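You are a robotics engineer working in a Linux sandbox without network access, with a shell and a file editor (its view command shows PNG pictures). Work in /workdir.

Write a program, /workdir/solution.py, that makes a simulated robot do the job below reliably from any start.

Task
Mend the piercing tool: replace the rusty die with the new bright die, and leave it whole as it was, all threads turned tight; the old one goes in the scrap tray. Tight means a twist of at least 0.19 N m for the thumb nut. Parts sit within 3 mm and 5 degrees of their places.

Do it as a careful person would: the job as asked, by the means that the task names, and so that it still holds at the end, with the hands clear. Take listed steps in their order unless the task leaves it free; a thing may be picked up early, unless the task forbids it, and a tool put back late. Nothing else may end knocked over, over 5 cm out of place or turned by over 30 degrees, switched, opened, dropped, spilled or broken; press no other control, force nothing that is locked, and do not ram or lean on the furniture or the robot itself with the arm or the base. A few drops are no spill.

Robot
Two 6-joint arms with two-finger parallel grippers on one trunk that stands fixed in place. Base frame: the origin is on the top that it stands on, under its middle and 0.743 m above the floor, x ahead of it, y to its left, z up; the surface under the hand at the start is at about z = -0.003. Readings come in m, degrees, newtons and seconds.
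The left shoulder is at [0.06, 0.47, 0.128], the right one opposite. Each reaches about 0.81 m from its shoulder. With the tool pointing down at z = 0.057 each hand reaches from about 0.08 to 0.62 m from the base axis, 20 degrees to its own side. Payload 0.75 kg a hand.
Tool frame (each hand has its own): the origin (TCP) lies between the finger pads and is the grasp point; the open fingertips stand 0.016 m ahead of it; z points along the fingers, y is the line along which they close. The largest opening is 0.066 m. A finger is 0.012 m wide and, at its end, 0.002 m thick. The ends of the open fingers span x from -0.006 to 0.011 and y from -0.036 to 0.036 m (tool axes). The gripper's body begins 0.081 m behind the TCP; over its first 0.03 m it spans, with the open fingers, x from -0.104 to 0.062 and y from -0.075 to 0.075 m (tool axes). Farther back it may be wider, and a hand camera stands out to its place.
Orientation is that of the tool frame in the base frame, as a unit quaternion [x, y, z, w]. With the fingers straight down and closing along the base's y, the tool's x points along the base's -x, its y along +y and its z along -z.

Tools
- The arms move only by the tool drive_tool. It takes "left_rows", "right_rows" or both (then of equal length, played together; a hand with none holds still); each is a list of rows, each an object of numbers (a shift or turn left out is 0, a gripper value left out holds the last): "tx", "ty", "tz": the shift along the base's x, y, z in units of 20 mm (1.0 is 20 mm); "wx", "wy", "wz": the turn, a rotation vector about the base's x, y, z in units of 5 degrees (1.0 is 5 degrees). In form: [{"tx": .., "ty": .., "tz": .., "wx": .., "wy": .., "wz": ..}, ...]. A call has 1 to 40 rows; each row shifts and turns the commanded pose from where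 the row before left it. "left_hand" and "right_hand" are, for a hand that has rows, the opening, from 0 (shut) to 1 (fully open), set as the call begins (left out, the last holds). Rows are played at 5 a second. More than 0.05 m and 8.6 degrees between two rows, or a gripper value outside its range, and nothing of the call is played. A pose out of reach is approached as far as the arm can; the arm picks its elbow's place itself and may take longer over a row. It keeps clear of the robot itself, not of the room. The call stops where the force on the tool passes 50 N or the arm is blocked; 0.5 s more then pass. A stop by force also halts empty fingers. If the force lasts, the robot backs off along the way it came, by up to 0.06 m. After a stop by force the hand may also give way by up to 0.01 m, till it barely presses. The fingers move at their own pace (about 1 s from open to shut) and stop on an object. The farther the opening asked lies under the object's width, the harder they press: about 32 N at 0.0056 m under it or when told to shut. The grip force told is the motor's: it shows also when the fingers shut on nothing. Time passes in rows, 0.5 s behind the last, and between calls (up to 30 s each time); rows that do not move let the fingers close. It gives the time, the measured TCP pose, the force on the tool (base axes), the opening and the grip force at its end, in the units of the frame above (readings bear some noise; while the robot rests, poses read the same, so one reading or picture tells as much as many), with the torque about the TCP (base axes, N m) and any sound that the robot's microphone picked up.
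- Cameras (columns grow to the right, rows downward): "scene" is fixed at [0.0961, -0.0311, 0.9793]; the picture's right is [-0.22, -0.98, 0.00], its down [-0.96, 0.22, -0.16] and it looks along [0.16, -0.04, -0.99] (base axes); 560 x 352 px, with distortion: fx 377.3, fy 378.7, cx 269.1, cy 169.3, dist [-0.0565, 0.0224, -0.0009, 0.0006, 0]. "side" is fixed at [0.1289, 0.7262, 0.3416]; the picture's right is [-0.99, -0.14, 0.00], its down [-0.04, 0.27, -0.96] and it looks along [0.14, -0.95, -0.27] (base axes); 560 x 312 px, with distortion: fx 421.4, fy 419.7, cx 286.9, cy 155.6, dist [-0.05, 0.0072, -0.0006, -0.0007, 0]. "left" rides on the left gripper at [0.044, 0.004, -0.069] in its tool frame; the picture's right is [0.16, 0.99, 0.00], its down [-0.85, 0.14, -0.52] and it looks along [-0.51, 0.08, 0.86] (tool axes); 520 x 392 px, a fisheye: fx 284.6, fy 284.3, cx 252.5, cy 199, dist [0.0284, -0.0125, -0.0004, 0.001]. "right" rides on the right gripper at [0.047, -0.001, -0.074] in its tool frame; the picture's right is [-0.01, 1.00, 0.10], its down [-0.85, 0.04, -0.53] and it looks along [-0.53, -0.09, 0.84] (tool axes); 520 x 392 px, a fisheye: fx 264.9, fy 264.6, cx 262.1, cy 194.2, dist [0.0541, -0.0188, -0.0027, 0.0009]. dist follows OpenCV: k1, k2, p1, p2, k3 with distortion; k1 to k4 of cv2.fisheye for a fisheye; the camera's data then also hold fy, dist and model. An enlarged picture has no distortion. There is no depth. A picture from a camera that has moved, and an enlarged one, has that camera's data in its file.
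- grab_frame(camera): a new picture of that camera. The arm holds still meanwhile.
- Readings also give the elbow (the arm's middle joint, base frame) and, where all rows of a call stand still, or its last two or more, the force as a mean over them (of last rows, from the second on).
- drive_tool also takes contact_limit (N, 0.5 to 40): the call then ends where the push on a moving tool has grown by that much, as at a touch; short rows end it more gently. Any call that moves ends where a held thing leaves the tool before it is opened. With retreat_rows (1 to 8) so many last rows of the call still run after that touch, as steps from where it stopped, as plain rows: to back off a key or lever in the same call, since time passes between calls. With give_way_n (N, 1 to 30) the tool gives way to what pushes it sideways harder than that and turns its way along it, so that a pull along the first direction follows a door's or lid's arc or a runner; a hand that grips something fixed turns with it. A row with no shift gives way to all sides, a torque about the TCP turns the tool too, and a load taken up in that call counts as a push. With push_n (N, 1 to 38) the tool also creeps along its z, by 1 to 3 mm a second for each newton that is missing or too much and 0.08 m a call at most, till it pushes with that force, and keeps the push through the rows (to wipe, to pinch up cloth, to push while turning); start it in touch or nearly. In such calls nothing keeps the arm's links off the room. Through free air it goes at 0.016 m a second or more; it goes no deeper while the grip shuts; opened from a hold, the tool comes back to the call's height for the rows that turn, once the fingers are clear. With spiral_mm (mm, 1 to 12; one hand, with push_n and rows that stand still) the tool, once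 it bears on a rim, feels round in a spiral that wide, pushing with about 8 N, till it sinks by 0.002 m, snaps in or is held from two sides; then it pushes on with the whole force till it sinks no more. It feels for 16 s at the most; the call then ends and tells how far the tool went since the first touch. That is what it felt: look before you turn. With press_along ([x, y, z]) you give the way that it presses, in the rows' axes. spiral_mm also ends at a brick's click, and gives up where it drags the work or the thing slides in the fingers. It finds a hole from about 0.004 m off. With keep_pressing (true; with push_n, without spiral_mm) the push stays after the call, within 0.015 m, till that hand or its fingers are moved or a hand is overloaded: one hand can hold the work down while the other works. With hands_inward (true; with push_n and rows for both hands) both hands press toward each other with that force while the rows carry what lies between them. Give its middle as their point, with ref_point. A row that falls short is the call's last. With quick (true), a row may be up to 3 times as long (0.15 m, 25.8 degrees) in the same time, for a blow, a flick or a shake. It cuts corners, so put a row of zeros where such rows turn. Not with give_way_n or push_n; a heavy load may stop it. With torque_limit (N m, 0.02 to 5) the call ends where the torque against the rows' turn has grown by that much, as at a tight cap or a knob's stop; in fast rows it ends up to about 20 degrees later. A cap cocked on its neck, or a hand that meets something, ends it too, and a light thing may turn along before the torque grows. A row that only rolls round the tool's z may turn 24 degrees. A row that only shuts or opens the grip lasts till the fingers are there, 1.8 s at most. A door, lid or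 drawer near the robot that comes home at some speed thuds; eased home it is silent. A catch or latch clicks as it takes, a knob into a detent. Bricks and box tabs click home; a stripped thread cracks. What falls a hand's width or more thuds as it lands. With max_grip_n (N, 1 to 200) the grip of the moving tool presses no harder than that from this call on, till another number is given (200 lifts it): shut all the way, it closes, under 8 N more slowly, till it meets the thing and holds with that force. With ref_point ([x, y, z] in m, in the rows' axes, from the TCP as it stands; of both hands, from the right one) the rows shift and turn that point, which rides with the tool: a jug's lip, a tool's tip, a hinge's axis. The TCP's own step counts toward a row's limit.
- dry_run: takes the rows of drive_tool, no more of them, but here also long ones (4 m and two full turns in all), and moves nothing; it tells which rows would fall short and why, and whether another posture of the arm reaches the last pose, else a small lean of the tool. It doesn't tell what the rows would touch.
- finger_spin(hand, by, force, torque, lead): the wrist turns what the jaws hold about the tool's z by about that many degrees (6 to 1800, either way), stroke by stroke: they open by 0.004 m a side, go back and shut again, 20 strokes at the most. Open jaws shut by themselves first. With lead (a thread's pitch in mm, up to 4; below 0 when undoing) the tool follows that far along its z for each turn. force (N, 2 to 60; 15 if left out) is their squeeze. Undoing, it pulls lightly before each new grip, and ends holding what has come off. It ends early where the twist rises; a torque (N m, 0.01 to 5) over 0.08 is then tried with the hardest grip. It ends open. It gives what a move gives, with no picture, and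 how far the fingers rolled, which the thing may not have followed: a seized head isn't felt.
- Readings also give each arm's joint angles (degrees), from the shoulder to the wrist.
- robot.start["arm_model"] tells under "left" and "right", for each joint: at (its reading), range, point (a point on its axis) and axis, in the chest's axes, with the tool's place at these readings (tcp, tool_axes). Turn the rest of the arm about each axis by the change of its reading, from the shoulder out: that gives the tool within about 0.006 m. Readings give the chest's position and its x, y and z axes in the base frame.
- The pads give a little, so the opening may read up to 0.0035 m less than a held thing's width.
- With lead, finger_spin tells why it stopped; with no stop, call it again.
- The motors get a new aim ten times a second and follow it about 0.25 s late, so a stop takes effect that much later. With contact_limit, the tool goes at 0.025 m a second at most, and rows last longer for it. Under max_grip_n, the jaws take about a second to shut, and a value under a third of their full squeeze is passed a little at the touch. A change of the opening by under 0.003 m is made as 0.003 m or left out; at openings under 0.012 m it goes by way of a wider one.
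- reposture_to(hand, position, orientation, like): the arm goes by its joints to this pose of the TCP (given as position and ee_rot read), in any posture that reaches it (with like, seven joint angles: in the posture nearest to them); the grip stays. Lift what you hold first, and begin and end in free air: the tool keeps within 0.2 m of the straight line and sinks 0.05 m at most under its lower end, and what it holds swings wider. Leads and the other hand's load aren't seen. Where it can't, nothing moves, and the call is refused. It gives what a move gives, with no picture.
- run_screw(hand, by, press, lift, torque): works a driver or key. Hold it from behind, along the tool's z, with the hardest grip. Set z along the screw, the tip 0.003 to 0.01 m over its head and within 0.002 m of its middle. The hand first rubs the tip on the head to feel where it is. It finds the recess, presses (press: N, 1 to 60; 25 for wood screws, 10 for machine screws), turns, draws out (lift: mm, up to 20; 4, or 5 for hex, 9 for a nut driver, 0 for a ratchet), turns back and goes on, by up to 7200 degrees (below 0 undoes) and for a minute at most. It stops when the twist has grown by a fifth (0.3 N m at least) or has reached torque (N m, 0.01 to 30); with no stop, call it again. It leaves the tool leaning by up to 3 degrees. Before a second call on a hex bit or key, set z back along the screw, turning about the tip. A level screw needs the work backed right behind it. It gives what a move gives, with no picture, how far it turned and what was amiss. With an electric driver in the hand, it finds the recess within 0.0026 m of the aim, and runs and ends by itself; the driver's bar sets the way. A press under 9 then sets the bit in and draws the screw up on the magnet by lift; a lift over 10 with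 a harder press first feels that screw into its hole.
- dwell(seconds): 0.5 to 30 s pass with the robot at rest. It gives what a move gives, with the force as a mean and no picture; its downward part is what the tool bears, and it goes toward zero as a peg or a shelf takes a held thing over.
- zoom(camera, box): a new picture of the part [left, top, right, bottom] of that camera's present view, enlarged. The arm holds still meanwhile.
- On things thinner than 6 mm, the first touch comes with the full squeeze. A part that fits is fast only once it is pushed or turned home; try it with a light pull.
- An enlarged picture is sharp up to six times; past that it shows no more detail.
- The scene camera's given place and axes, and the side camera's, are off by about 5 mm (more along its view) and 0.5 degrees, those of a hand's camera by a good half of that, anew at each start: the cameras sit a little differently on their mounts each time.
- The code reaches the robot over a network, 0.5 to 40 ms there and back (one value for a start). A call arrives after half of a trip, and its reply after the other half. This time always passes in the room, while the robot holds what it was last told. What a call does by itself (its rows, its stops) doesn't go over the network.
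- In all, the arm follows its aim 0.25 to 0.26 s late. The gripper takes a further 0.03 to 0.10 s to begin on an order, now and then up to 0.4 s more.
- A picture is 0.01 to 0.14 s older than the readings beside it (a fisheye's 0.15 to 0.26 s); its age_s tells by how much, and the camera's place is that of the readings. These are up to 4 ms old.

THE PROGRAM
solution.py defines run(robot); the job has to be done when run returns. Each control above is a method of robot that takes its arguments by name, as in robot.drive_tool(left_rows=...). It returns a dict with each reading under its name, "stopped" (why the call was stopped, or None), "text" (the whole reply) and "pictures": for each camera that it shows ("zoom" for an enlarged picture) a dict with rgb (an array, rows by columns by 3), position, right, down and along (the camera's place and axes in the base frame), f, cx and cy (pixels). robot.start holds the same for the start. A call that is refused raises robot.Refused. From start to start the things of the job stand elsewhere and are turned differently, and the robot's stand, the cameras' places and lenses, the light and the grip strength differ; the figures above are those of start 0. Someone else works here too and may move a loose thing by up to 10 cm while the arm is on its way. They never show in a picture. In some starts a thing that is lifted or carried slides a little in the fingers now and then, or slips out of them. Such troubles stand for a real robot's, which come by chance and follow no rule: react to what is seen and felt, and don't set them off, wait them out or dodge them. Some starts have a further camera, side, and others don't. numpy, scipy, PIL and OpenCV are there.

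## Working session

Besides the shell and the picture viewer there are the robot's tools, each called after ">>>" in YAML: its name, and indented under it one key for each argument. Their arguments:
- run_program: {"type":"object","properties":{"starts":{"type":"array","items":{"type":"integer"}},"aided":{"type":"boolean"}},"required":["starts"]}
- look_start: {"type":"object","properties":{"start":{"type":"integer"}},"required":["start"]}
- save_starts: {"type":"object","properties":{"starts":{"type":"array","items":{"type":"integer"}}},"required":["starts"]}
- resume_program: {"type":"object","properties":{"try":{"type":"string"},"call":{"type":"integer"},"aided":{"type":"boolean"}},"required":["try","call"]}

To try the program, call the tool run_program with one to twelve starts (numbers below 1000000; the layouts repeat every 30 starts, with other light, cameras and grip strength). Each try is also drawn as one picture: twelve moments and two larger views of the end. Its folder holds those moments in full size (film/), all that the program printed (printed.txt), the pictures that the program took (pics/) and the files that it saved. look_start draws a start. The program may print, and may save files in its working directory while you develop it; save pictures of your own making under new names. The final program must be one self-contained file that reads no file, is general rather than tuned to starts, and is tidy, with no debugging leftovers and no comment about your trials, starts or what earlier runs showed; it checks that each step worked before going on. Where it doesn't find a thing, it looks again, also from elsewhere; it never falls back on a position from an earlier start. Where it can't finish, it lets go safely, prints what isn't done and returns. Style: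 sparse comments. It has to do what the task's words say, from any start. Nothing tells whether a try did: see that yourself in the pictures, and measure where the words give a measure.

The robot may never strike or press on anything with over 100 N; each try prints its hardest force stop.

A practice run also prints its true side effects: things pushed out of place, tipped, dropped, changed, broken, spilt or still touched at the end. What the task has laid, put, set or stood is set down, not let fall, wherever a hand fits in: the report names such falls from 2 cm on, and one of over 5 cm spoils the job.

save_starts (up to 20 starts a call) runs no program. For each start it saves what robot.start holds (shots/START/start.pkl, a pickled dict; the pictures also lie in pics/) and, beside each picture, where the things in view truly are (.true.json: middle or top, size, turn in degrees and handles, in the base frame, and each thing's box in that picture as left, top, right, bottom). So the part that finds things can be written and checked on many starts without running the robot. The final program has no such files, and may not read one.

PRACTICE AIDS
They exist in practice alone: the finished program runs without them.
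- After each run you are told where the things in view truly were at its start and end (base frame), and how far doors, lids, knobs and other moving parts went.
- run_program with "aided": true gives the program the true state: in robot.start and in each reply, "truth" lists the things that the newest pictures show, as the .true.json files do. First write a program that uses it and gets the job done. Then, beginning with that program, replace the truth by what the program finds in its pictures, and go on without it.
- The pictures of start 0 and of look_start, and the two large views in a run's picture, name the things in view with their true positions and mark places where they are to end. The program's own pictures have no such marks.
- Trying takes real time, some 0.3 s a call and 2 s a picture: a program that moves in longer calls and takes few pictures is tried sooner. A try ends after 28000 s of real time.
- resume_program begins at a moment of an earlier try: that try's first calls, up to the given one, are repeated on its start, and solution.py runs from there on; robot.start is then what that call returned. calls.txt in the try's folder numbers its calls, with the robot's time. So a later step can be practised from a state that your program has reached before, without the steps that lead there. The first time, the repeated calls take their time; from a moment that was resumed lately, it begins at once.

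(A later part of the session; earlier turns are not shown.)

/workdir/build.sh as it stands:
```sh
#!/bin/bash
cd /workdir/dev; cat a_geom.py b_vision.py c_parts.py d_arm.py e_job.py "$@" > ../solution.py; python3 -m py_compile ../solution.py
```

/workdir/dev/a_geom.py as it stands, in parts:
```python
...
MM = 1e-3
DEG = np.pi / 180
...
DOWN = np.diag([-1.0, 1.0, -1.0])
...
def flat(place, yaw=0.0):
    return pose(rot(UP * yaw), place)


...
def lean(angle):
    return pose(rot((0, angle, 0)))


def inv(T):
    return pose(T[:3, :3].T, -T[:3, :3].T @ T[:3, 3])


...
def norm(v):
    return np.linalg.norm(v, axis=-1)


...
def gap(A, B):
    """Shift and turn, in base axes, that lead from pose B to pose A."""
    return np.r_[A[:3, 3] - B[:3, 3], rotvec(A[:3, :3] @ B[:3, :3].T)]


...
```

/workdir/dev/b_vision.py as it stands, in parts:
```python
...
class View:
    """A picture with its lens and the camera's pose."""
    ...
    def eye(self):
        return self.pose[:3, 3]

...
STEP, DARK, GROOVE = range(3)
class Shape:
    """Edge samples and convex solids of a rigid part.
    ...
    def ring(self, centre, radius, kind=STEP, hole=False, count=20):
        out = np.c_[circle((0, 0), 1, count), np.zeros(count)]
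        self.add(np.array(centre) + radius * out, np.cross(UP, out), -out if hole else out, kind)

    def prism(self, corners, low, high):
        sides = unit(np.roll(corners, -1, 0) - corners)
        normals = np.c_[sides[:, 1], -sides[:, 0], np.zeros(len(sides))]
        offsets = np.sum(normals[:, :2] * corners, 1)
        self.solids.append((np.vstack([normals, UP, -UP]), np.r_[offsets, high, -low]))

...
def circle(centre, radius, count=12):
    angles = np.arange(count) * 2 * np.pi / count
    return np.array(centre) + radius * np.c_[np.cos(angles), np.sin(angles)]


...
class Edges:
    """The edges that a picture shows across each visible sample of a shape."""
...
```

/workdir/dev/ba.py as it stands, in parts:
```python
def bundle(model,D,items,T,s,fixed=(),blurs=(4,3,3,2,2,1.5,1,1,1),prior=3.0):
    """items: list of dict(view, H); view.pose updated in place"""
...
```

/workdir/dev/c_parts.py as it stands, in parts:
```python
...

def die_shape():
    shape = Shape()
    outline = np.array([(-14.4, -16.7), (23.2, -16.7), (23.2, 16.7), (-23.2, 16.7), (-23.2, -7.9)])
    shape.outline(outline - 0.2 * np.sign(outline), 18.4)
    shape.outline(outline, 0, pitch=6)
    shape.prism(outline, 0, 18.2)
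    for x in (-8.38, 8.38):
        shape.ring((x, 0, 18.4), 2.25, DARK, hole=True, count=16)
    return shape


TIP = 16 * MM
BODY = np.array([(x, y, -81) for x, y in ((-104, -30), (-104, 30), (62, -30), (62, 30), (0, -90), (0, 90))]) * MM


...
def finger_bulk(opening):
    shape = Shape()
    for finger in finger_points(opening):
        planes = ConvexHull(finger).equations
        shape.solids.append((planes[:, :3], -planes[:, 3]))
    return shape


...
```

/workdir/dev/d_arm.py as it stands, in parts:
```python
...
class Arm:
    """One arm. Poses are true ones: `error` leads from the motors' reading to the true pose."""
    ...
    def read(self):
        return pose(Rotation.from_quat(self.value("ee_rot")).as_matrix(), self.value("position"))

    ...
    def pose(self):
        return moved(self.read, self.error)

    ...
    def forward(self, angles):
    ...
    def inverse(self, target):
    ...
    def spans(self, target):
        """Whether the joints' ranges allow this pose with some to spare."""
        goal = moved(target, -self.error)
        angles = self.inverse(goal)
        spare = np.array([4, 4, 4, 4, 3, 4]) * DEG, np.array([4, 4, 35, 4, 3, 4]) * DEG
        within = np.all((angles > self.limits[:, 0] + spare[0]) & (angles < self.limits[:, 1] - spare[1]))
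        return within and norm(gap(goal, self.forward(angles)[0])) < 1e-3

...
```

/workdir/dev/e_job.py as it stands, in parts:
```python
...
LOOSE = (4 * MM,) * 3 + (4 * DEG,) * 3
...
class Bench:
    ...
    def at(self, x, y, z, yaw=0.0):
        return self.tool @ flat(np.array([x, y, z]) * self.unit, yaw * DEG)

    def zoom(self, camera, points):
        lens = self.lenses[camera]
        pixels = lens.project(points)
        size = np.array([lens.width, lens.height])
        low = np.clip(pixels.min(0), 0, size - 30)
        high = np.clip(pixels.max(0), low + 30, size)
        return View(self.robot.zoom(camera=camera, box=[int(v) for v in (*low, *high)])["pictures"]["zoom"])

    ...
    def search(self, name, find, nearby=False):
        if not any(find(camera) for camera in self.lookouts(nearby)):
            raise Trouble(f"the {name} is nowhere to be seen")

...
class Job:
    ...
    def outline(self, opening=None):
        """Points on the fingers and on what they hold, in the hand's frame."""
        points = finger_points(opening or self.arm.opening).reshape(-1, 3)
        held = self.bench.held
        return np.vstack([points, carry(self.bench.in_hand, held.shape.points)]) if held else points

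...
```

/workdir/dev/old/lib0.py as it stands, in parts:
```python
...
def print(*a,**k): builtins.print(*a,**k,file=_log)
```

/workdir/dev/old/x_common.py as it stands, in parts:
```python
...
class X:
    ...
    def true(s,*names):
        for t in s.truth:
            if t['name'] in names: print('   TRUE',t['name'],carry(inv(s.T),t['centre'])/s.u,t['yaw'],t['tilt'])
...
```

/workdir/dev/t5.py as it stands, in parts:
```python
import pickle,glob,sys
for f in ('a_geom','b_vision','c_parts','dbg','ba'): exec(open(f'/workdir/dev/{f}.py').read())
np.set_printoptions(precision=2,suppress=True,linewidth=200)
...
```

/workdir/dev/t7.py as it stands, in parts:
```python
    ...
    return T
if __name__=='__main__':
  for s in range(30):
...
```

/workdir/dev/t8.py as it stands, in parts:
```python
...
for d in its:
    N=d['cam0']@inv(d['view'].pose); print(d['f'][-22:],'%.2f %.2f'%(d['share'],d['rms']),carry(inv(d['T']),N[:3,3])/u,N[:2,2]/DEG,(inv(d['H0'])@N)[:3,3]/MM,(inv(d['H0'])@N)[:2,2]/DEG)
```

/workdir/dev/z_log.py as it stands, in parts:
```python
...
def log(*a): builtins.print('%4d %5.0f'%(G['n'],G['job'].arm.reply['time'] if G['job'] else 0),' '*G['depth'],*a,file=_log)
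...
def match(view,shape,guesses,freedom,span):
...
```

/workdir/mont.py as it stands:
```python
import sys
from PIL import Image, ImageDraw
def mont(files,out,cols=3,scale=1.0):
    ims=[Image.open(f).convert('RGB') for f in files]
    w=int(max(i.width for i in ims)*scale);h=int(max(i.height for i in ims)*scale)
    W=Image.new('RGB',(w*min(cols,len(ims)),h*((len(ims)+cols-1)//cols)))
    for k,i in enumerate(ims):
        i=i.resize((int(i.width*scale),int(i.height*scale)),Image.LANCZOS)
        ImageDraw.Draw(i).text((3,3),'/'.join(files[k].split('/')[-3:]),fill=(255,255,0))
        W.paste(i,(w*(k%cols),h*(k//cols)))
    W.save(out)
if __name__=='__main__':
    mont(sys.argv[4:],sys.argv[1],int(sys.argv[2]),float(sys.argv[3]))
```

```bash
cd /workdir && cat > dev/t9.py <<'E'
import json,glob,re,pickle,sys
for f in ('a_geom','b_vision','c_parts','d_arm','e_job','ba'): exec(open(f'dev/{f}.py').read())
np.set_printoptions(precision=2,suppress=True,linewidth=200)
from PIL import Image
def load(run,pattern):
    zs=sorted(int(f[-8:-4]) for f in glob.glob(f'runs/{run}/z/*.jpg')); ps=sorted(glob.glob(f'runs/{run}/pics/*zoom.png'),key=lambda f:int(f.split('/')[-1].split('_')[0]))
    st=pickle.load(open(sorted(glob.glob(f'runs/{run}/st/*.pkl'))[0],'rb'))
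    for l in open(f'runs/{run}/log.txt'):
        if re.search(pattern,l):
            n=int(l.split()[0]); p=ps[zs.index(n)]; d=json.load(open(p[:-3]+'json')); d['rgb']=np.array(Image.open(p).convert('RGB')); v=View(d)
            H=pose(DOWN); v.pose=H@st['bench']['mount']; yield n,l,v,H,st['bench']['unit']
def die(D):
    s=Shape(); L,W,H,c,k=D['L'],D['W'],D['H'],D['c'],D['k']
    def o(i): return np.array([(-L+k+0.414*i,-W+i),(L-i,-W+i),(L-i,W-i),(-L+i,W-i),(-L+i,-W+k+0.414*i)])
    s.outline(o(c),H); s.outline(o(0),H-D['cz']); s.outline(o(0),D['b'],pitch=3); s.prism(o(0),0,H-D['cz']-.05); s.prism(o(c),0,H)
    for x in (-D['hx'],D['hx']): s.ring((x,0,H),D['r'],DARK,hole=True,count=24)
    return s
if __name__=='__main__':
  for run in ('018_start62','018_start84','018_start87','018_start63','018_start70','018_start73'):
    items=[]
    for n,l,v,H,u in load(run,r'sight (rusty|bright) die True'):
        held='in hand' in l; v.cover=finger_bulk(33.3*u+(0 if held else .012)).at(H)
        F=match(v,die_shape().at(np.eye(4),u),[flat((0,0,-z*MM),y*DEG) for z in ((24,) if held else (38,42,46)) for y in (0,180)],LOOSE,.01)
        if F.share>.8 and F.pose[2,3]>-.05:
            C=inv(F.pose); v.pose=C@v.pose; v.cover=v.cover.at(C); items.append(dict(view=v,H=C@H,n=n,held=held))
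    D=bundle(die,dict(L=23.3,W=16.65,H=18.4,c=.5,cz=.5,k=8.8,b=.5,hx=8.38,r=2.25),items,np.eye(4),u/MM,fixed=('W','H'),blurs=(3,3,2,2,1.5,1.5,1,1,1,.8,.8,.8))
    print(run,len(items),{k:round(float(x),2) for k,x in D.items()})
    for it in items:
        if it['held']: T=inv(it['H']); print('  ',it['n'],'%.2f %.2f'%(it['share'],it['rms']),T[:3,3]/MM,T[:2,2]/DEG)
E
python3 dev/t9.py
```

```text
018_start62 5 {'L': 23.83, 'W': 16.65, 'H': 18.4, 'c': 0.0, 'cz': 0.06, 'k': 8.56, 'b': 3.11, 'hx': 8.61, 'r': 2.23}
   253 0.91 0.51 [-0.25 -0.13 24.82] [-2.05  0.95]
   293 0.97 0.50 [ 1.58  0.27 23.93] [-2.68 -0.37]
018_start84 10 {'L': 23.75, 'W': 16.65, 'H': 18.4, 'c': 0.0, 'cz': 0.06, 'k': 8.55, 'b': 2.64, 'hx': 8.58, 'r': 2.27}
   249 0.96 0.50 [ 0.77 -0.52 25.87] [-1.79  1.52]
   291 0.99 0.43 [ 2.19 -0.61 25.48] [-2.36  1.77]
   300 0.93 0.40 [ 2.19 -0.66 25.51] [-2.39  1.87]
   331 0.94 0.40 [ 2.26 -0.56 25.52] [-2.67  1.54]
   336 0.96 0.40 [ 2.34 -0.6  25.47] [-2.8   1.64]
   395 0.94 0.42 [ 0.18 -0.59 25.84] [-1.09  1.66]
   406 0.94 0.38 [ 0.3  -0.56 25.73] [-1.22  1.55]
018_start87 14 {'L': 23.87, 'W': 16.65, 'H': 18.4, 'c': 0.0, 'cz': 0.04, 'k': 8.54, 'b': 2.82, 'hx': 8.62, 'r': 2.3}
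   296 0.93 0.46 [-0.96 -0.35 25.31] [-1.73  0.96]
   338 0.99 0.48 [ 1.94 -0.23 23.89] [-2.88  0.96]
   346 0.95 0.43 [ 2.06 -0.47 23.72] [-2.99  1.45]
   347 0.97 0.42 [ 2.06 -0.46 23.71] [-2.98  1.43]
   353 0.75 0.59 [ 1.25 -0.19 24.63] [-3.26  0.54]
   382 0.92 0.38 [-0.19 -0.29 26.02] [-0.89  1.1 ]
   390 0.95 0.46 [-0.05 -0.57 25.85] [-1.01  1.76]
   419 0.96 0.45 [-0.04 -0.49 25.82] [-1.04  1.42]
   423 0.94 0.45 [-0.04 -0.47 25.81] [-1.04  1.38]
018_start63 2 {'L': 23.5, 'W': 16.65, 'H': 18.4, 'c': 0.01, 'cz': 0.11, 'k': 8.69, 'b': 1.53, 'hx': 8.46, 'r': 2.27}
   284 1.00 0.52 [ 0.19 -0.27 24.9 ] [-0.8   0.81]
018_start70 3 {'L': 23.48, 'W': 16.65, 'H': 18.4, 'c': 0.01, 'cz': 0.13, 'k': 8.69, 'b': 1.72, 'hx': 8.44, 'r': 2.26}
   266 0.99 0.55 [-0.86 -0.11 24.54] [-0.84  0.45]
   429 0.95 0.56 [-0.79 -0.17 24.52] [-0.96  0.55]
018_start73 10 {'L': 23.5, 'W': 16.65, 'H': 18.4, 'c': 0.01, 'cz': 0.12, 'k': 8.63, 'b': 1.52, 'hx': 8.45, 'r': 2.27}
   276 0.99 0.49 [ 0.43 -0.4  24.84] [-1.06  0.97]
   299 1.00 0.50 [ 0.46 -0.4  24.84] [-1.07  0.91]
   319 1.00 0.51 [ 0.46 -0.43 24.82] [-1.08  1.01]
   339 1.00 0.52 [ 0.46 -0.41 24.82] [-1.08  0.9 ]
   359 0.99 0.51 [ 0.46 -0.39 24.78] [-1.08  0.9 ]
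   379 1.00 0.52 [ 0.46 -0.41 24.81] [-1.07  0.93]
   399 1.00 0.50 [ 0.46 -0.42 24.83] [-1.09  0.94]
   419 1.00 0.54 [ 0.47 -0.4  24.83] [-1.09  0.87]
   436 1.00 0.53 [ 0.47 -0.4  24.82] [-1.1   0.87]
```

```bash
cd /workdir && cat > dev/t10.py <<'E'
exec(open('dev/t9.py').read().split("if __name__")[0])
D0=dict(L=23.2,W=16.7,H=18.4,c=.6,cz=.6,k=8.8,b=.6,hx=8.38,r=2.25)
ims=[]
for run in ('018_start62','018_start84','018_start87','018_start73'):
    items=[]
    for n,l,v,H,u in load(run,r'sight (rusty|bright) die True'):
        held='in hand' in l; v.cover=finger_bulk(33.3*u+(0 if held else .012)).at(H)
        F=match(v,die(D0).at(np.eye(4),u),[flat((0,0,-z*MM),y*DEG) for z in ((24,) if held else (38,42,46)) for y in (0,180)],LOOSE,.01)
        if F.share>.6 and F.pose[2,3]>-.05:
            C=inv(F.pose); v.pose=C@v.pose; v.cover=v.cover.at(C); items.append(dict(view=v,H=C@H,n=n,held=held,T0=inv(H)@F.pose,s0=F.share))
    D=bundle(die,D0,items,np.eye(4),u/MM,fixed=('W','H','L'),blurs=(1.5,1.5,1,1,1,.8,.8,.8),prior=.1)
    print(run,len(items),{k:round(float(x),2) for k,x in D.items()})
    for it in items:
        if it['held'] and '73' not in run: T=inv(it['H']); print('  ',it['n'],'%.2f %.2f'%(it['share'],it['rms']),T[:3,3]/MM,T[:2,2]/DEG,'| %.2f'%it['s0'],it['T0'][:3,3]/MM)
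        if '87' in run and it['n'] in (346,374):
            v=it['view']; E=Edges(v,die(D).at(np.eye(4),u)+v.cover,3); im=cv2.resize(np.clip(v.rgb*2.2,0,255).astype(np.uint8),None,fx=1.5,fy=1.5)
            for p in E.pixels: cv2.circle(im,tuple(np.round(((p+.5)*1.5-.5)*16).astype(int).tolist()),14,(255,0,0),-1,cv2.LINE_AA,4)
            ims.append(im)
cv2.imwrite('m1.png',np.hstack(ims)[...,::-1])
E
python3 dev/t10.py
```

```text
018_start62 6 {'L': 23.2, 'W': 16.7, 'H': 18.4, 'c': 0.46, 'cz': 0.52, 'k': 8.58, 'b': 0.36, 'hx': 8.34, 'r': 2.18}
   253 0.82 0.46 [-0.67  0.03 24.41] [0.16 0.47] | 0.82 [-0.52  0.14 24.14]
   293 0.92 0.31 [ 1.32  0.08 23.32] [-0.62  0.05] | 0.89 [ 1.57  0.05 22.93]
   302 0.89 0.33 [ 1.27  0.01 23.48] [-0.62  0.19] | 0.84 [ 1.59  0.05 23.02]
018_start84 10 {'L': 23.2, 'W': 16.7, 'H': 18.4, 'c': 0.5, 'cz': 0.54, 'k': 8.61, 'b': 0.17, 'hx': 8.34, 'r': 2.24}
   249 0.87 0.37 [ 0.57 -0.22 25.12] [0.05 0.86] | 0.81 [ 0.76 -0.16 24.84]
   291 0.94 0.31 [ 2.05 -0.29 24.66] [-0.63  1.12] | 0.95 [ 2.24 -0.16 24.34]
   300 0.93 0.33 [ 1.98 -0.35 24.75] [-0.56  1.25] | 0.92 [ 2.16 -0.25 24.45]
   331 0.93 0.34 [ 2.06 -0.28 24.76] [-0.88  0.99] | 0.93 [ 2.26 -0.16 24.43]
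   336 0.94 0.36 [ 2.14 -0.3  24.72] [-0.99  1.04] | 0.94 [ 2.34 -0.19 24.39]
   395 0.93 0.33 [ 0.02 -0.26 25.02] [0.73 0.99] | 0.94 [ 0.21 -0.16 24.71]
   406 0.93 0.34 [ 0.11 -0.25 24.94] [0.61 0.93] | 0.93 [ 0.3  -0.15 24.63]
018_start87 13 {'L': 23.2, 'W': 16.7, 'H': 18.4, 'c': 0.5, 'cz': 0.54, 'k': 8.59, 'b': 0.07, 'hx': 8.34, 'r': 2.25}
   296 0.86 0.27 [-1.14 -0.13 24.53] [0.37 0.42] | 0.84 [-0.94 -0.08 24.25]
   338 0.97 0.28 [ 1.86 -0.22 22.92] [-0.94  0.92] | 0.95 [ 2.08 -0.13 22.58]
   346 0.93 0.30 [ 1.88 -0.25 22.96] [-0.95  0.97] | 0.93 [ 2.07 -0.17 22.66]
   347 0.96 0.29 [ 1.89 -0.25 22.94] [-0.97  0.96] | 0.94 [ 2.07 -0.17 22.64]
   353 0.85 0.31 [ 1.9  -0.22 22.92] [-0.98  0.87] | 0.82 [ 2.11 -0.15 22.58]
   382 0.94 0.29 [-0.19 -0.28 24.95] [1.08 1.06] | 0.92 [ 0.02 -0.2  24.62]
   390 0.92 0.29 [-0.18 -0.36 24.97] [1.07 1.32] | 0.90 [ 0.02 -0.25 24.67]
   419 0.94 0.29 [-0.15 -0.29 24.92] [1.01 1.01] | 0.92 [ 0.04 -0.19 24.63]
   423 0.91 0.28 [-0.18 -0.27 24.94] [1.04 0.95] | 0.90 [ 0.01 -0.18 24.65]
018_start73 10 {'L': 23.2, 'W': 16.7, 'H': 18.4, 'c': 0.5, 'cz': 0.5, 'k': 8.52, 'b': 0.06, 'hx': 8.33, 'r': 2.25}
```

View /workdir/m1.png

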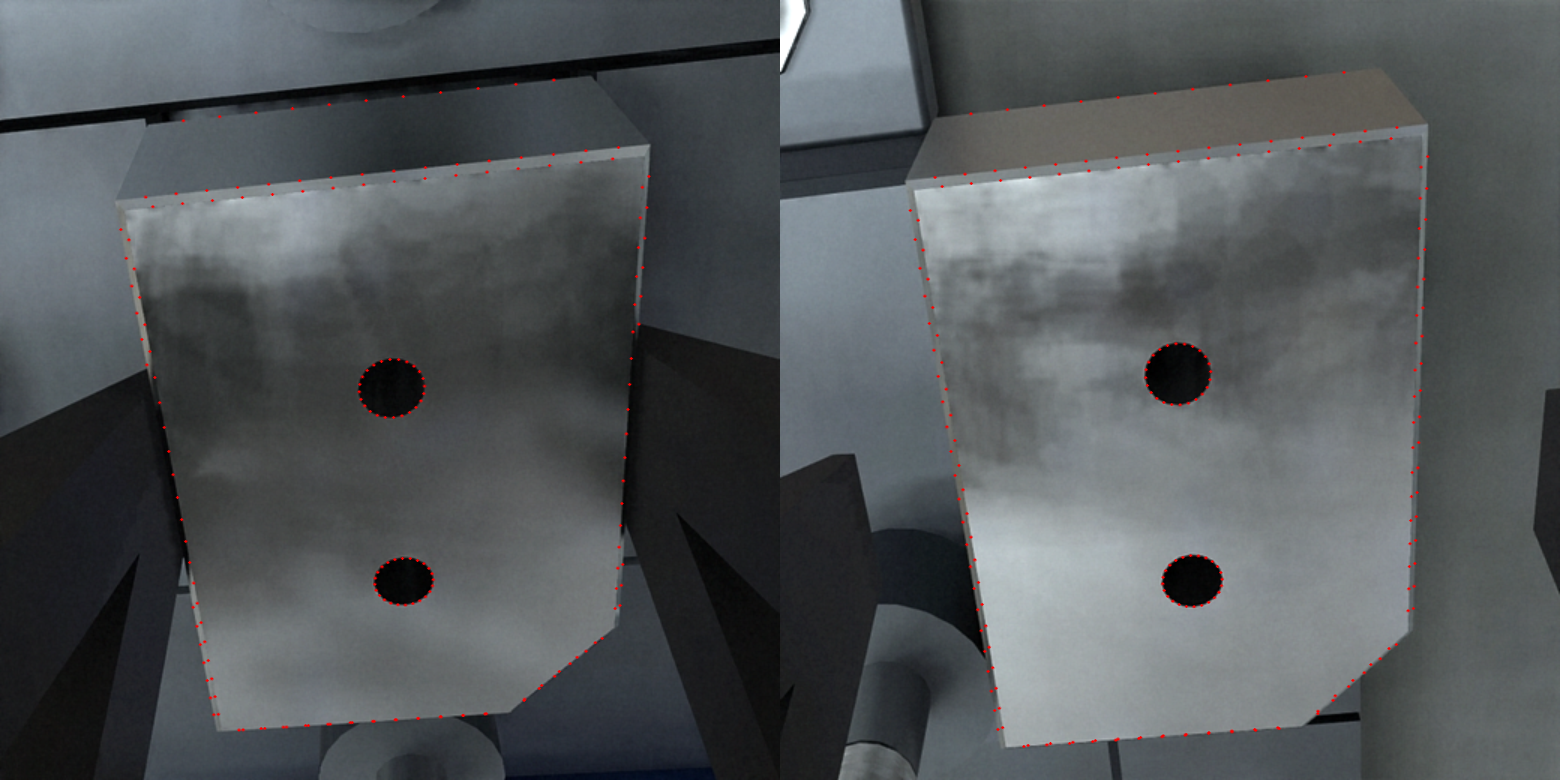

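```bash
cd /workdir && python3 - <<'E'
p='dev/c_parts.py'; s=open(p).read()
old=s[s.index('def die_shape'):s.index('TIP = 16')]
new='''def die_shape():
    shape = Shape()
    outline = np.array([(-14.6, -16.7), (23.2, -16.7), (23.2, 16.7), (-23.2, 16.7), (-23.2, -8.1)])
    face = outline - [(-0.2, -0.5), (0.5, -0.5), (0.5, 0.5), (-0.5, 0.5), (-0.5, -0.2)]
    shape.outline(face, 18.4, pitch=3)
    shape.outline(outline, 17.88)
    shape.outline(outline, 0, pitch=4)
    shape.prism(outline, 0, 17.85)
    for x in (-8.34, 8.34):
        shape.ring((x, 0, 18.4), 2.25, DARK, hole=True, count=24)
    return shape


'''
open(p,'w').write(s.replace(old,new))
E
for s in 70 73; do grep -m1 find_tray runs/018_start$s/log.txt; grep -A14 -m1 '> scrap' runs/018_start$s/log.txt | cut -c1-170; done; grep -A8 -m1 '> take bright' runs/018_start63/log.txt | cut -c1-260; grep -c dry runs/018_start63/log.txt; grep -E 'find (bright)|find_tool' runs/018_start63/log.txt; grep locate runs/018_start63/log.txt | tail -1
```

```text
   9     8   find_tray  True [194.58  49.15  25.  ] [160.21 107.3 ]
 264   276  > scrap rusty die
 266   276   sight rusty die True 0.89/94 g3 0.1s [ 1.1 -2.2 22.3] yaw 0.5 tilt 1.3 in hand [-0.59  0.03 23.85] [0.17 0.04]
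 267   276   choose rusty die [-143.3 -106.5   27.8] yaw 160.2 tilt 180.0 open 43
 271   281   find_tray  True [193.11  36.08  25.  ] [121.15 108.74]
 272   281   choose rusty die [-130.5 -109.1   27.8] yaw 160.0 tilt 180.0 open 43
 275   282   find_tray  True [193.41  27.95  25.  ] [106.11 108.53]
 276   282   choose rusty die [-122.5 -109.6   27.8] yaw 159.7 tilt 180.0 open 43
 280   284   find_tray  True [193.58  24.71  25.  ] [ 99.39 108.79]
 281   284   choose rusty die [-119.2 -109.7   27.8] yaw 159.6 tilt 180.0 open 43
 284   286   find_tray  True [193.96  21.52  25.  ] [ 93.59 109.05]
 284   286   !! TROUBLE in scrap rusty die : the hand does not get over the scrap tray | hand [-117.7 -110.1   94.3] yaw 159.7 tilt 179.7 w 0.0333
 284   286  > recover 
 286   287  > scrap rusty die
 288   288     weak 0.74/94 g3 0.1s
 288   288   sight rusty die True 0.88/94 g28 0.1s [-117.5 -110.2   71.2] yaw -20.6 tilt 0.8 in hand [-0.99 -0.03 24.33] [-0.52  0.1 ]
   9     5   find_tray  True [139.05  16.56  25.  ] [114.57 154.95]
 274   296  > scrap rusty die
 276   297   sight rusty die True 0.85/94 g28 0.1s [ 2.1 -0.7 28.7] yaw 0.2 tilt 0.6 in hand [ 0.86 -0.26 24.  ] [-0.25  0.51]
 277   297   choose rusty die [-190.6  -47.6   27.3] yaw 176.9 tilt 180.0 open 44
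 281   301   find_tray  True [140.79  -0.15  25.  ] [112.55 119.91]
 282   301   choose rusty die [-174.7  -44.2   27.3] yaw 176.4 tilt 180.0 open 44
 285   303   find_tray  True [141.17  -7.08  25.  ] [112.34 107.08]
 286   303   choose rusty die [-168.1  -43.1   27.3] yaw 176.2 tilt 180.0 open 44
 290   305   find_tray  True [141.19 -11.14  25.  ] [112.39  99.59]
 291   305   choose rusty die [-164.2  -42.6   27.3] yaw 176.1 tilt 180.0 open 44
 295   307   find_tray  True [141.16 -11.42  25.  ] [112.76  99.2 ]
 295   307   !! TROUBLE in scrap rusty die : the hand does not get over the scrap tray | hand [-165.9  -43.1   96.7] yaw 176.1 tilt 179.6 w 0.0344
 295   307  > recover 
 297   309  > scrap rusty die
 299   310   sight rusty die True 0.85/95 g28 0.1s [-165.5  -43.1   73.4] yaw -3.9 tilt 0.2 in hand [ 0.79 -0.23 24.08] [-0.14  0.34]
 300   310   choose rusty die [-163.9  -42.7   27.3] yaw 176.1 tilt 180.0 open 44
 301   316  > take bright die
 301   316   !! TROUBLE in choose bright die : the hand cannot get at the bright die | hand [-246.7   -3.2  110.4] yaw 167.0 tilt 147.5 w 0.045
 301   316  > recover 
 304   318  > take bright die
 304   318   !! TROUBLE in choose bright die : the hand cannot get at the bright die | hand [-248.3   -2.9  112.1] yaw 167.0 tilt 146.7 w 0.0527
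 304   318  > recover 
 307   320  > take bright die
 307   320   !! TROUBLE in choose bright die : the hand cannot get at the bright die | hand [-247.1   -2.6  112.5] yaw 167.1 tilt 147.1 w 0.0608
 307   320  > recover 
0
   3     4   find_tool  False None   unit 1.0000
   7     6   find_tool  False None   unit 1.0000
  11     9   find_tool  False None   unit 1.0000
  15    11   find_tool  False None   unit 1.0000
  20    14   find_tool  True 0.96/558 g6 0.2s [203.52 -87.7   -4.  ] -87.78629923309875 unit 1.0806
  23    18   find bright die True 0.90/118 g59 0.2s [295.7 -15.1  -6.5] yaw -137.6 tilt 5.3
 269   290   locate  0.85/288 g1 0.1s [-2.68 -2.31  3.5  -0.08 -1.5   0.61]
```

```bash
cd /workdir && python3 mont.py m1.png 3 1 runs/018_start70/z/0271.jpg runs/018_start73/z/0281.jpg runs/018_start63/z/0003.jpg; cat > dev/t11.py <<'E'
import pickle
for f in ('a_geom','b_vision','c_parts','d_arm','e_job'): exec(open(f'dev/{f}.py').read())
np.set_printoptions(precision=1,suppress=True,linewidth=200)
class R: start=pickle.load(open('shots/3/start.pkl','rb'))
a=Arm(R,'right'); print(a.limits.T/DEG,a.shoulder)
for z in (.02,.05,.09,.12):
  for yaw in (135,-45):
    for tilt in (0,-12,12):
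        T=flat((.203,-.408,z),yaw*DEG)@lean(tilt*DEG)@pose(DOWN); q=a.inverse(T); print(z,yaw,tilt,q/DEG,a.spans(T),norm(gap(T,a.forward(q)[0]))<1e-3)
E
python3 dev/t11.py
```

```text
[[-175. -104.    2. -175. -105. -175.]
 [ 175.   70.  178.  175.  126.  175.]] [ 0.1 -0.5  0.1]
0.02 135 0 [  23.4  -22.6  156.5   -0.1   46.1 -111.6] False True
0.02 135 -12 [  10.7  -17.2  153.5   12.7   51.2 -132.9] False True
0.02 135 12 [ 38.8 -24.  158.7 -17.   45.3 -84.3] False True
0.02 -45 0 [ 23.4 -22.6 156.5   0.1  46.1  68.3] False True
0.02 -45 -12 [ 38.7 -24.  158.6 -16.8  45.3  95.6] False True
0.02 -45 12 [ 10.7 -17.2 153.5  12.8  51.3  47. ] False True
0.05 135 0 [  23.4  -28.6  153.1   -0.1   55.4 -111.6] False True
0.05 135 -12 [  10.7  -23.1  150.5   11.4   60.  -130.7] False True
0.05 135 12 [ 38.8 -30.4 155.2 -14.7  54.7 -87.8] False True
0.05 -45 0 [ 23.4 -28.5 153.1   0.1  55.4  68.3] False True
0.05 -45 -12 [ 38.7 -30.3 155.2 -14.6  54.7  92.1] False True
0.05 -45 12 [ 10.7 -23.1 150.4  11.5  60.   49.3] False True
0.09 135 0 [  23.4  -34.1  147.7   -0.    66.4 -111.6] False True
0.09 135 -12 [  10.7  -28.9  145.5   10.5   70.6 -128.4] False True
0.09 135 12 [ 38.8 -36.2 149.8 -13.2  65.7 -90.9] False True
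0.09 -45 0 [ 23.4 -34.1 147.7   0.   66.4  68.3] False True
0.09 -45 -12 [ 38.7 -36.2 149.7 -13.1  65.7  89. ] False True
0.09 -45 12 [ 10.7 -28.9 145.4  10.5  70.6  51.5] False True
0.12 135 0 [  23.4  -36.8  143.1   -0.    73.7 -111.6] False True
0.12 135 -12 [  10.7  -31.9  141.1   10.1   77.8 -127.1] True True
0.12 135 12 [ 38.8 -39.  145.1 -12.5  72.9 -92.7] False True
0.12 -45 0 [ 23.4 -36.8 143.1   0.   73.7  68.3] False True
0.12 -45 -12 [ 38.7 -38.9 145.1 -12.4  72.9  87.3] False True
0.12 -45 12 [ 10.7 -31.8 141.1  10.2  77.8  52.9] True True
```

View /workdir/m1.png

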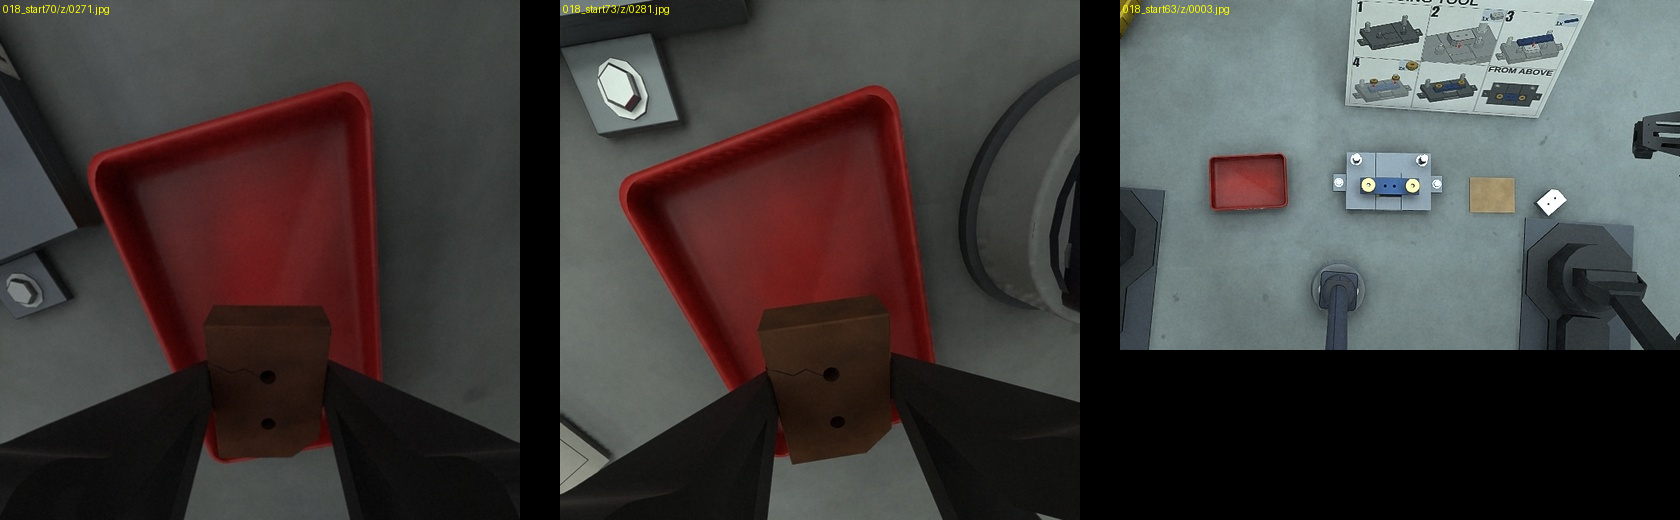

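```bash
cd /workdir && cat > dev/t11.py <<'E'
import pickle,json,glob
for f in ('a_geom','b_vision','c_parts','d_arm','e_job'): exec(open(f'dev/{f}.py').read())
np.set_printoptions(precision=2,suppress=True,linewidth=200)
class R: start=pickle.load(open('shots/3/start.pkl','rb'))
a=Arm(R,'right')
for r in (.3,.4,.45,.5,.53,.56,.58,.6):
    out=[]
    for z in (.03,.1,.15):
        T=pose(DOWN,(a.shoulder[0]+r,a.shoulder[1],z)); q=a.inverse(T); out.append((q[[1,2,4]]/DEG).round()); out.append(bool(norm(gap(T,a.forward(q)[0]))<1e-3))
    print(r,*out)
from PIL import Image
p=sorted(glob.glob('runs/018_start63/pics/*zoom.png'))[0]; im=np.array(Image.open(p).convert('RGB')).astype(np.float32)
h=cv2.cvtColor(cv2.GaussianBlur(im,(0,0),.8),cv2.COLOR_RGB2HSV); print(im.shape); print(h[182,238:260].T); print(h[182,283:303].T)
E
python3 dev/t11.py
```

```text
0.3 [  2. 128.  49.] True [ -5. 122.  64.] True [ -9. 115.  74.] True
0.4 [ 18. 105.  57.] True [12. 99. 69.] True [ 9. 93. 78.] True
0.45 [26. 92. 62.] True [21. 86. 73.] True [19. 79. 82.] True
0.5 [35. 76. 69.] True [31. 70. 79.] True [30. 62. 88.] True
0.53 [41. 65. 74.] True [38. 57. 85.] True [38. 48. 94.] True
0.56 [49. 51. 80.] True [47. 41. 92.] True [ 51.  23. 105.] True
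0.58 [55. 38. 86.] True [ 59.  17. 103.] True [ 54.  19. 107.] False
0.6 [67. 15. 98.] False [56. 26. 99.] False [ 56.  16. 108.] False
(350, 560, 3)
[[205.47 205.33 197.6  100.11  65.57  60.92  60.25  60.35  60.95  61.44  61.34  60.74  60.31  60.37  60.57  62.62  79.71 196.62 213.08 215.33 215.75 215.77]
 [  0.18   0.2    0.18   0.11   0.18   0.21   0.24   0.24   0.23   0.24   0.25   0.24   0.24   0.23   0.22   0.19   0.12   0.18   0.44   0.53   0.55   0.56]
 [153.64 138.02 104.05 118.58 196.51 244.05 253.8  253.51 244.45 225.03 215.98 223.96 243.6  253.44 253.54 240.89 194.31 136.71 139.51 152.92 157.37 158.56]]
[[215.28 214.14 207.56 128.32  67.3   61.33  60.56  60.39  60.67  60.87  60.61  60.27  60.26  60.4   62.49  73.35 127.19 188.38 199.11 200.89]
 [  0.56   0.51   0.34   0.08   0.16   0.21   0.24   0.24   0.24   0.25   0.25   0.26   0.25   0.23   0.19   0.14   0.07   0.11   0.16   0.18]
 [149.75 135.17 115.58 141.96 211.88 246.61 252.95 251.83 245.43 240.27 244.83 251.44 254.24 252.92 237.6  197.02 164.23 170.05 180.82 180.44]]
```

```bash
cd /workdir && python3 - <<'E'
import json,glob,numpy as np
for s in range(30):
    f=glob.glob(f'shots/{s}/pics/*scene.true.json')[0]; d=json.load(open(f))
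    if s==0: print(str(d)[:300])
    d=d if isinstance(d,list) else d['things']
    n=[t for t in d if 'nut' in t['name']]; b=[t for t in d if 'bright' in t['name']]
    r=lambda t:np.hypot(t['middle'][0]-.06,t['middle'][1]+.47)
    print(s,' '.join('%.3f'%r(t) for t in n),'die',' '.join('%.3f (%.2f %.2f)'%(r(t),*t['middle'][:2]) for t in b),end=' | ' if s%2==0 else '\n')
E
```

```text
{'time_s': 0.0, 'things': [{'name': 'bright die', 'centre': [0.409, -0.205, 0.006], 'size': [0.046, 0.033, 0.019], 'yaw': 168.0, 'tilt': 0, 'foot_top_z': [-0.003, 0.015], 'box': [299, 92, 312, 110]}, {'name': 'stripper plate', 'centre': [0.293, -0.108, 0.039], 'size': [0.108, 0.03, 0.011], 'yaw': -9Traceback (most recent call last):
  File "<stdin>", line 8, in <module>
  File "<stdin>", line 8, in <genexpr>
  File "<stdin>", line 7, in <lambda>
KeyError: 'middle'
```

```bash
cd /workdir && python3 - <<'E'
import json,glob,numpy as np
for s in range(30):
    d=[t for f in glob.glob(f'shots/{s}/pics/*.true.json') for t in json.load(open(f))['things']]
    n=[t for t in d if 'nut' in t['name']]; b=[t for t in d if 'bright' in t['name']][:1]
    r=lambda t:np.hypot(t['centre'][0]-.06,t['centre'][1]+.47)
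    print(s,'%.3f'%max(map(r,n),default=0),'die',' '.join('%.3f (%.2f %.2f)'%(r(t),*t['centre'][:2]) for t in b),end=' | ' if s%3<2 else '\n')
E
```

```text
0 0.467 die 0.438 (0.41 -0.20) | 1 0.382 die 0.309 (0.08 -0.16) | 2 0.483 die 0.450 (0.16 -0.03)
3 0.451 die 0.156 (0.20 -0.41) | 4 0.394 die 0.355 (0.12 -0.12) | 5 0.432 die 0.200 (0.20 -0.33)
6 0.436 die 0.194 (0.25 -0.46) | 7 0.441 die 0.255 (0.21 -0.26) | 8 0.450 die 0.401 (0.13 -0.08)
9 0.441 die 0.220 (0.26 -0.39) | 10 0.504 die 0.303 (0.28 -0.27) | 11 0.458 die 0.231 (0.20 -0.28)
12 0.465 die 0.287 (0.01 -0.19) | 13 0.346 die 0.167 (0.16 -0.34) | 14 0.418 die 0.252 (0.29 -0.37)
15 0.438 die 0.410 (0.43 -0.29) | 16 0.378 die 0.182 (0.14 -0.30) | 17 0.398 die 0.407 (0.39 -0.23)
18 0.431 die 0.415 (0.44 -0.30) | 19 0.463 die 0.300 (0.02 -0.17) | 20 0.402 die 0.412 (0.30 -0.14)
21 0.335 die 0.293 (0.04 -0.18) | 22 0.421 die 0.540 (0.45 -0.10) | 23 0.401 die 0.169 (0.18 -0.35)
24 0.469 die 0.391 (0.38 -0.24) | 25 0.418 die 0.251 (0.30 -0.41) | 26 0.437 die 0.425 (0.19 -0.07)
27 0.460 die 0.339 (0.02 -0.13) | 28 0.364 die 0.198 (0.05 -0.27) | 29 0.510 die 0.212 (0.07 -0.26)
```

```bash
cd /workdir && cat > mv.py <<'E'
import sys,numpy as np
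np.set_printoptions(precision=2,suppress=True,linewidth=200,sign=' ')
M=np.loadtxt(f'runs/{sys.argv[1]}/moves.txt'); a,b=int(sys.argv[2]),int(sys.argv[3])
for m in M[(M[:,0]>=a)&(M[:,0]<=b)]:
    bf,w,ai,af,sg=m[2:32].reshape(5,6)
    print(int(m[0]),int(m[1]),'miss',m[32:38].round(1),'F',m[38:41],*(('trav',af-bf,'lag',ai-af,'sag',sg) if len(sys.argv)>4 else ()))
E
python3 mv.py 018_start62 372 394; python3 mv.py 018_start87 449 457 1
```

```text
372 0 miss [-1.1  0.1  2.2  0.2  0.1 -0. ] F [-2.4 -3.5 -3.6]
373 0 miss [ 0.1  0.6  2.   0.2 -0.2  0.1] F [ 1.6  0.6 -1.6]
374 0 miss [-0.2  0.6  3.7  0.2 -0.1  0.1] F [-0.4 -0.4 -1.6]
375 0 miss [-0.6  0.6  4.2  0.1  0.   0.1] F [-0.3 -1.  -1.6]
376 0 miss [-0.1  0.7  4.9  0.4 -0.2  0. ] F [-0.6  1.4  1.7]
377 0 miss [ 0.   0.7  6.6  0.4  0.  -0.1] F [-0.4  1.4  4.3]
378 0 miss [ 0.9  0.4  2.9  0.3 -0.3 -0.1] F [ 0.4  0.6  4.3]
379 0 miss [-0.8  1.6  2.9  0.3 -0.3  0.5] F [ 3.   5.3  4.3]
380 0 miss [-0.  -0.6  3.2  0.4 -0.2 -0.4] F [-0.9 -3.  -3.1]
381 0 miss [-0.2  1.5  1.5  0.4 -0.1 -0. ] F [ 0.5  1.8 -2.3]
382 0 miss [ 0.1 -0.3  2.   0.2 -0.2 -0. ] F [-1.9 -2.4 -3.9]
383 0 miss [ 0.2  0.5  3.8  0.5 -0.2 -0. ] F [ 0.3  1.4 -1. ]
384 0 miss [-0.2 -0.5  3.2  0.6 -0.3 -0. ] F [ 1.1  0.9 -1.8]
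385 0 miss [-0.6 -0.1  4.6  0.4 -0.2 -0. ] F [-1.5 -4.6 -2.1]
386 0 miss [-0.3  0.4  5.4  0.8 -0.2 -0.1] F [ 0.3 -1.5  0. ]
387 0 miss [ 0.2  0.2  5.1  0.6 -0.3 -0. ] F [-2.5 -2.2 -3.1]
388 0 miss [ 0.   0.4  5.9  0.7 -0.4 -0. ] F [ 0.6 -0.4  0.5]
389 0 miss [ 0.   0.4  7.8  0.7 -0.4 -0. ] F [-1.6 -2.1  1.8]
390 0 miss [-1.  -1.   3.1  0.3 -0.2  0.1] F [-1.2 -6.3 -3.5]
391 0 miss [ 0.8  1.5  1.6  0.6 -0.3 -0.6] F [ 2.1  1.6  0.1]
392 0 miss [-0.5 -0.3  1.6  0.4 -0.2  0.1] F [-2.1 -2.2 -4.1]
393 0 miss [-0.5 -0.3  3.7  0.4 -0.2 -0. ] F [-2. -4. -3.]
394 0 miss [-0.2  0.9  5.8  0.5 -0.2 -0. ] F [-1.8 -4.4 -0.2]
450 1 miss [ 1.6  1.2  1.9  0.1 -0.2 -0.5] F [ 0.   0.5  1.6] trav [-0.18  1.29  0.99  0.03 -2.74 -0.12] lag [-0.36  0.29  0.05  0.29 -0.93 -0.47] sag [-0.17 -0.2  -0.84 -0.03 -0.49  0.17]
451 1 miss [-0.2  0.4  1.3 -0.1  0.2  0.1] F [ 0.2  3.4  0.6] trav [ 0.07  0.02  0.09  0.33  0.16 -0.63] lag [ 0.22 -0.68  0.2   0.05 -1.25 -0.05] sag [-0.12 -0.23 -0.6   0.06 -0.65 -0.03]
452 1 miss [ 0.5  1.  -1.2  0.4 -0.1  0.2] F [-0.2  4.4 -0.5] trav [-0.01 -0.07  0.63 -0.17 -1.16 -0.04] lag [ 0.1  -0.74 -0.19 -0.21 -0.45  0.6 ] sag [-0.07 -0.23 -0.36 -0.03 -1.01  0.09]
453 1 miss [ 0.3 -0.4  0.9 -0.2  0.1  0.2] F [-0.5 -4.8  0.5] trav [-0.01  0.03 -0.48  0.03  1.14 -0.04] lag [ 0.14 -0.35 -0.62 -0.1  -1.02  0.8 ] sag [-0.07 -0.27 -0.47 -0.04 -0.67  0.25]
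456 0 miss [-0.4 -0.7 -3.1 -0.2  0.1  0. ] F [-1.2 -2.4  0. ] trav [ 0.    0.03 -0.02  0.09  0.24 -0.04] lag [-0.07 -1.07 -0.95 -0.11 -0.58  0.41] sag [-0.07 -0.27 -0.35 -0.04 -0.9   0.42]
457 0 miss [-0.5 -2.5 -7.5 -0.9  0.1  0. ] F [ 0.4 -0.5 -4.5] trav [ 0.02 -0.08 -0.37 -0.09  1.14  0.03] lag [-0.09 -1.5  -1.11 -0.19 -0.66  0.37] sag [-0.07 -0.27 -0.35 -0.04 -0.9   0.42]
```

```bash
cd /workdir && cat > fr.py <<'E'
import sys,glob,numpy as np
np.set_printoptions(precision=2,suppress=True,linewidth=200,sign=' ')
for f in sorted(glob.glob(sys.argv[1]+'/moves.txt')):
    M=np.loadtxt(f); M=M[M[:,1]==1]; bf,w,ai,af,sg=M[:,2:32].reshape(-1,5,6).transpose(1,0,2); tr,lag=af-bf,ai-af
    out=[];res=[];off=[]
    q=af*np.pi/180; X0=np.c_[np.ones(len(q)),np.cos(q[:,1]),np.sin(q[:,1]),np.cos(q[:,1]+q[:,2]),np.sin(q[:,1]+q[:,2]),np.cos(q[:,5]),np.sin(q[:,5])]
    for j in range(6):
        k=abs(tr[:,j])>.1; X=np.c_[np.sign(tr[k,j])*(abs(tr[k,j])<3),np.sign(tr[k,j])*(abs(tr[k,j])>=3),X0[k]]; c=np.linalg.lstsq(X,lag[k,j],rcond=1e-4)[0]; out.append(c[:2]); res.append(np.std(X@c-lag[k,j])); off.append(np.median(X0[k]@c[2:]))
    print(f[5:-10],'small',np.array(out)[:,0],'big',np.array(out)[:,1],'rms',np.array(res),'sag',np.array(off))
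E
python3 fr.py 'runs/01[78]*'
```

```text
017_start4 small [ 0.27  0.48  0.39  0.05  0.01  0.16] big [ 0.25  0.66  0.64  0.    0.19  0.52] rms [ 0.16  0.25  0.4   0.15  0.33  0.29] sag [ 0.06 -0.41 -0.57 -0.03 -0.54 -0.06]
018_start62 small [ 0.26  0.71  0.39  0.07  0.13  0.21] big [ 0.32  0.57  0.51 -0.    0.1   0.33] rms [ 0.22  0.37  0.43  0.26  0.36  0.34] sag [ 0.04 -0.75  0.32  0.02 -1.31  0.3 ]
018_start63 small [ 0.22  0.63  0.23  0.05 -0.    0.13] big [ 0.31  0.52  0.19  0.    0.1   0.37] rms [ 0.15  0.29  0.42  0.13  0.26  0.18] sag [ 0.11 -0.77  0.86  0.13 -1.53 -0.15]
018_start70 small [ 0.26  0.73  0.39  0.04  0.03  0.17] big [ 0.25  0.73  0.48  0.3   0.13  0.25] rms [ 0.17  0.27  0.33  0.14  0.23  0.23] sag [-0.13 -0.7  -0.12 -0.01 -1.08  0.09]
018_start73 small [ 0.31  0.55  0.36  0.04  0.02  0.13] big [ 0.26  0.58  0.51  0.    0.17  0.48] rms [ 0.21  0.28  0.25  0.13  0.19  0.26] sag [ 0.2   0.09 -0.22  0.   -1.12  0.3 ]
018_start84 small [ 0.26  0.67  0.35  0.05  0.07  0.18] big [ 0.22  0.71  0.41 -0.85  0.05  0.42] rms [ 0.3   0.41  0.38  0.19  0.36  0.4 ] sag [ 0.32 -0.48 -0.3   0.02 -1.11  0.13]
018_start87 small [ 0.26  0.66  0.45  0.1  -0.01  0.22] big [ 0.17  0.66  0.33  0.44  0.08  0.28] rms [ 0.28  0.34  0.79  0.29  0.56  0.43] sag [-0.03 -0.31 -0.73  0.02 -0.67  0.21]
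```

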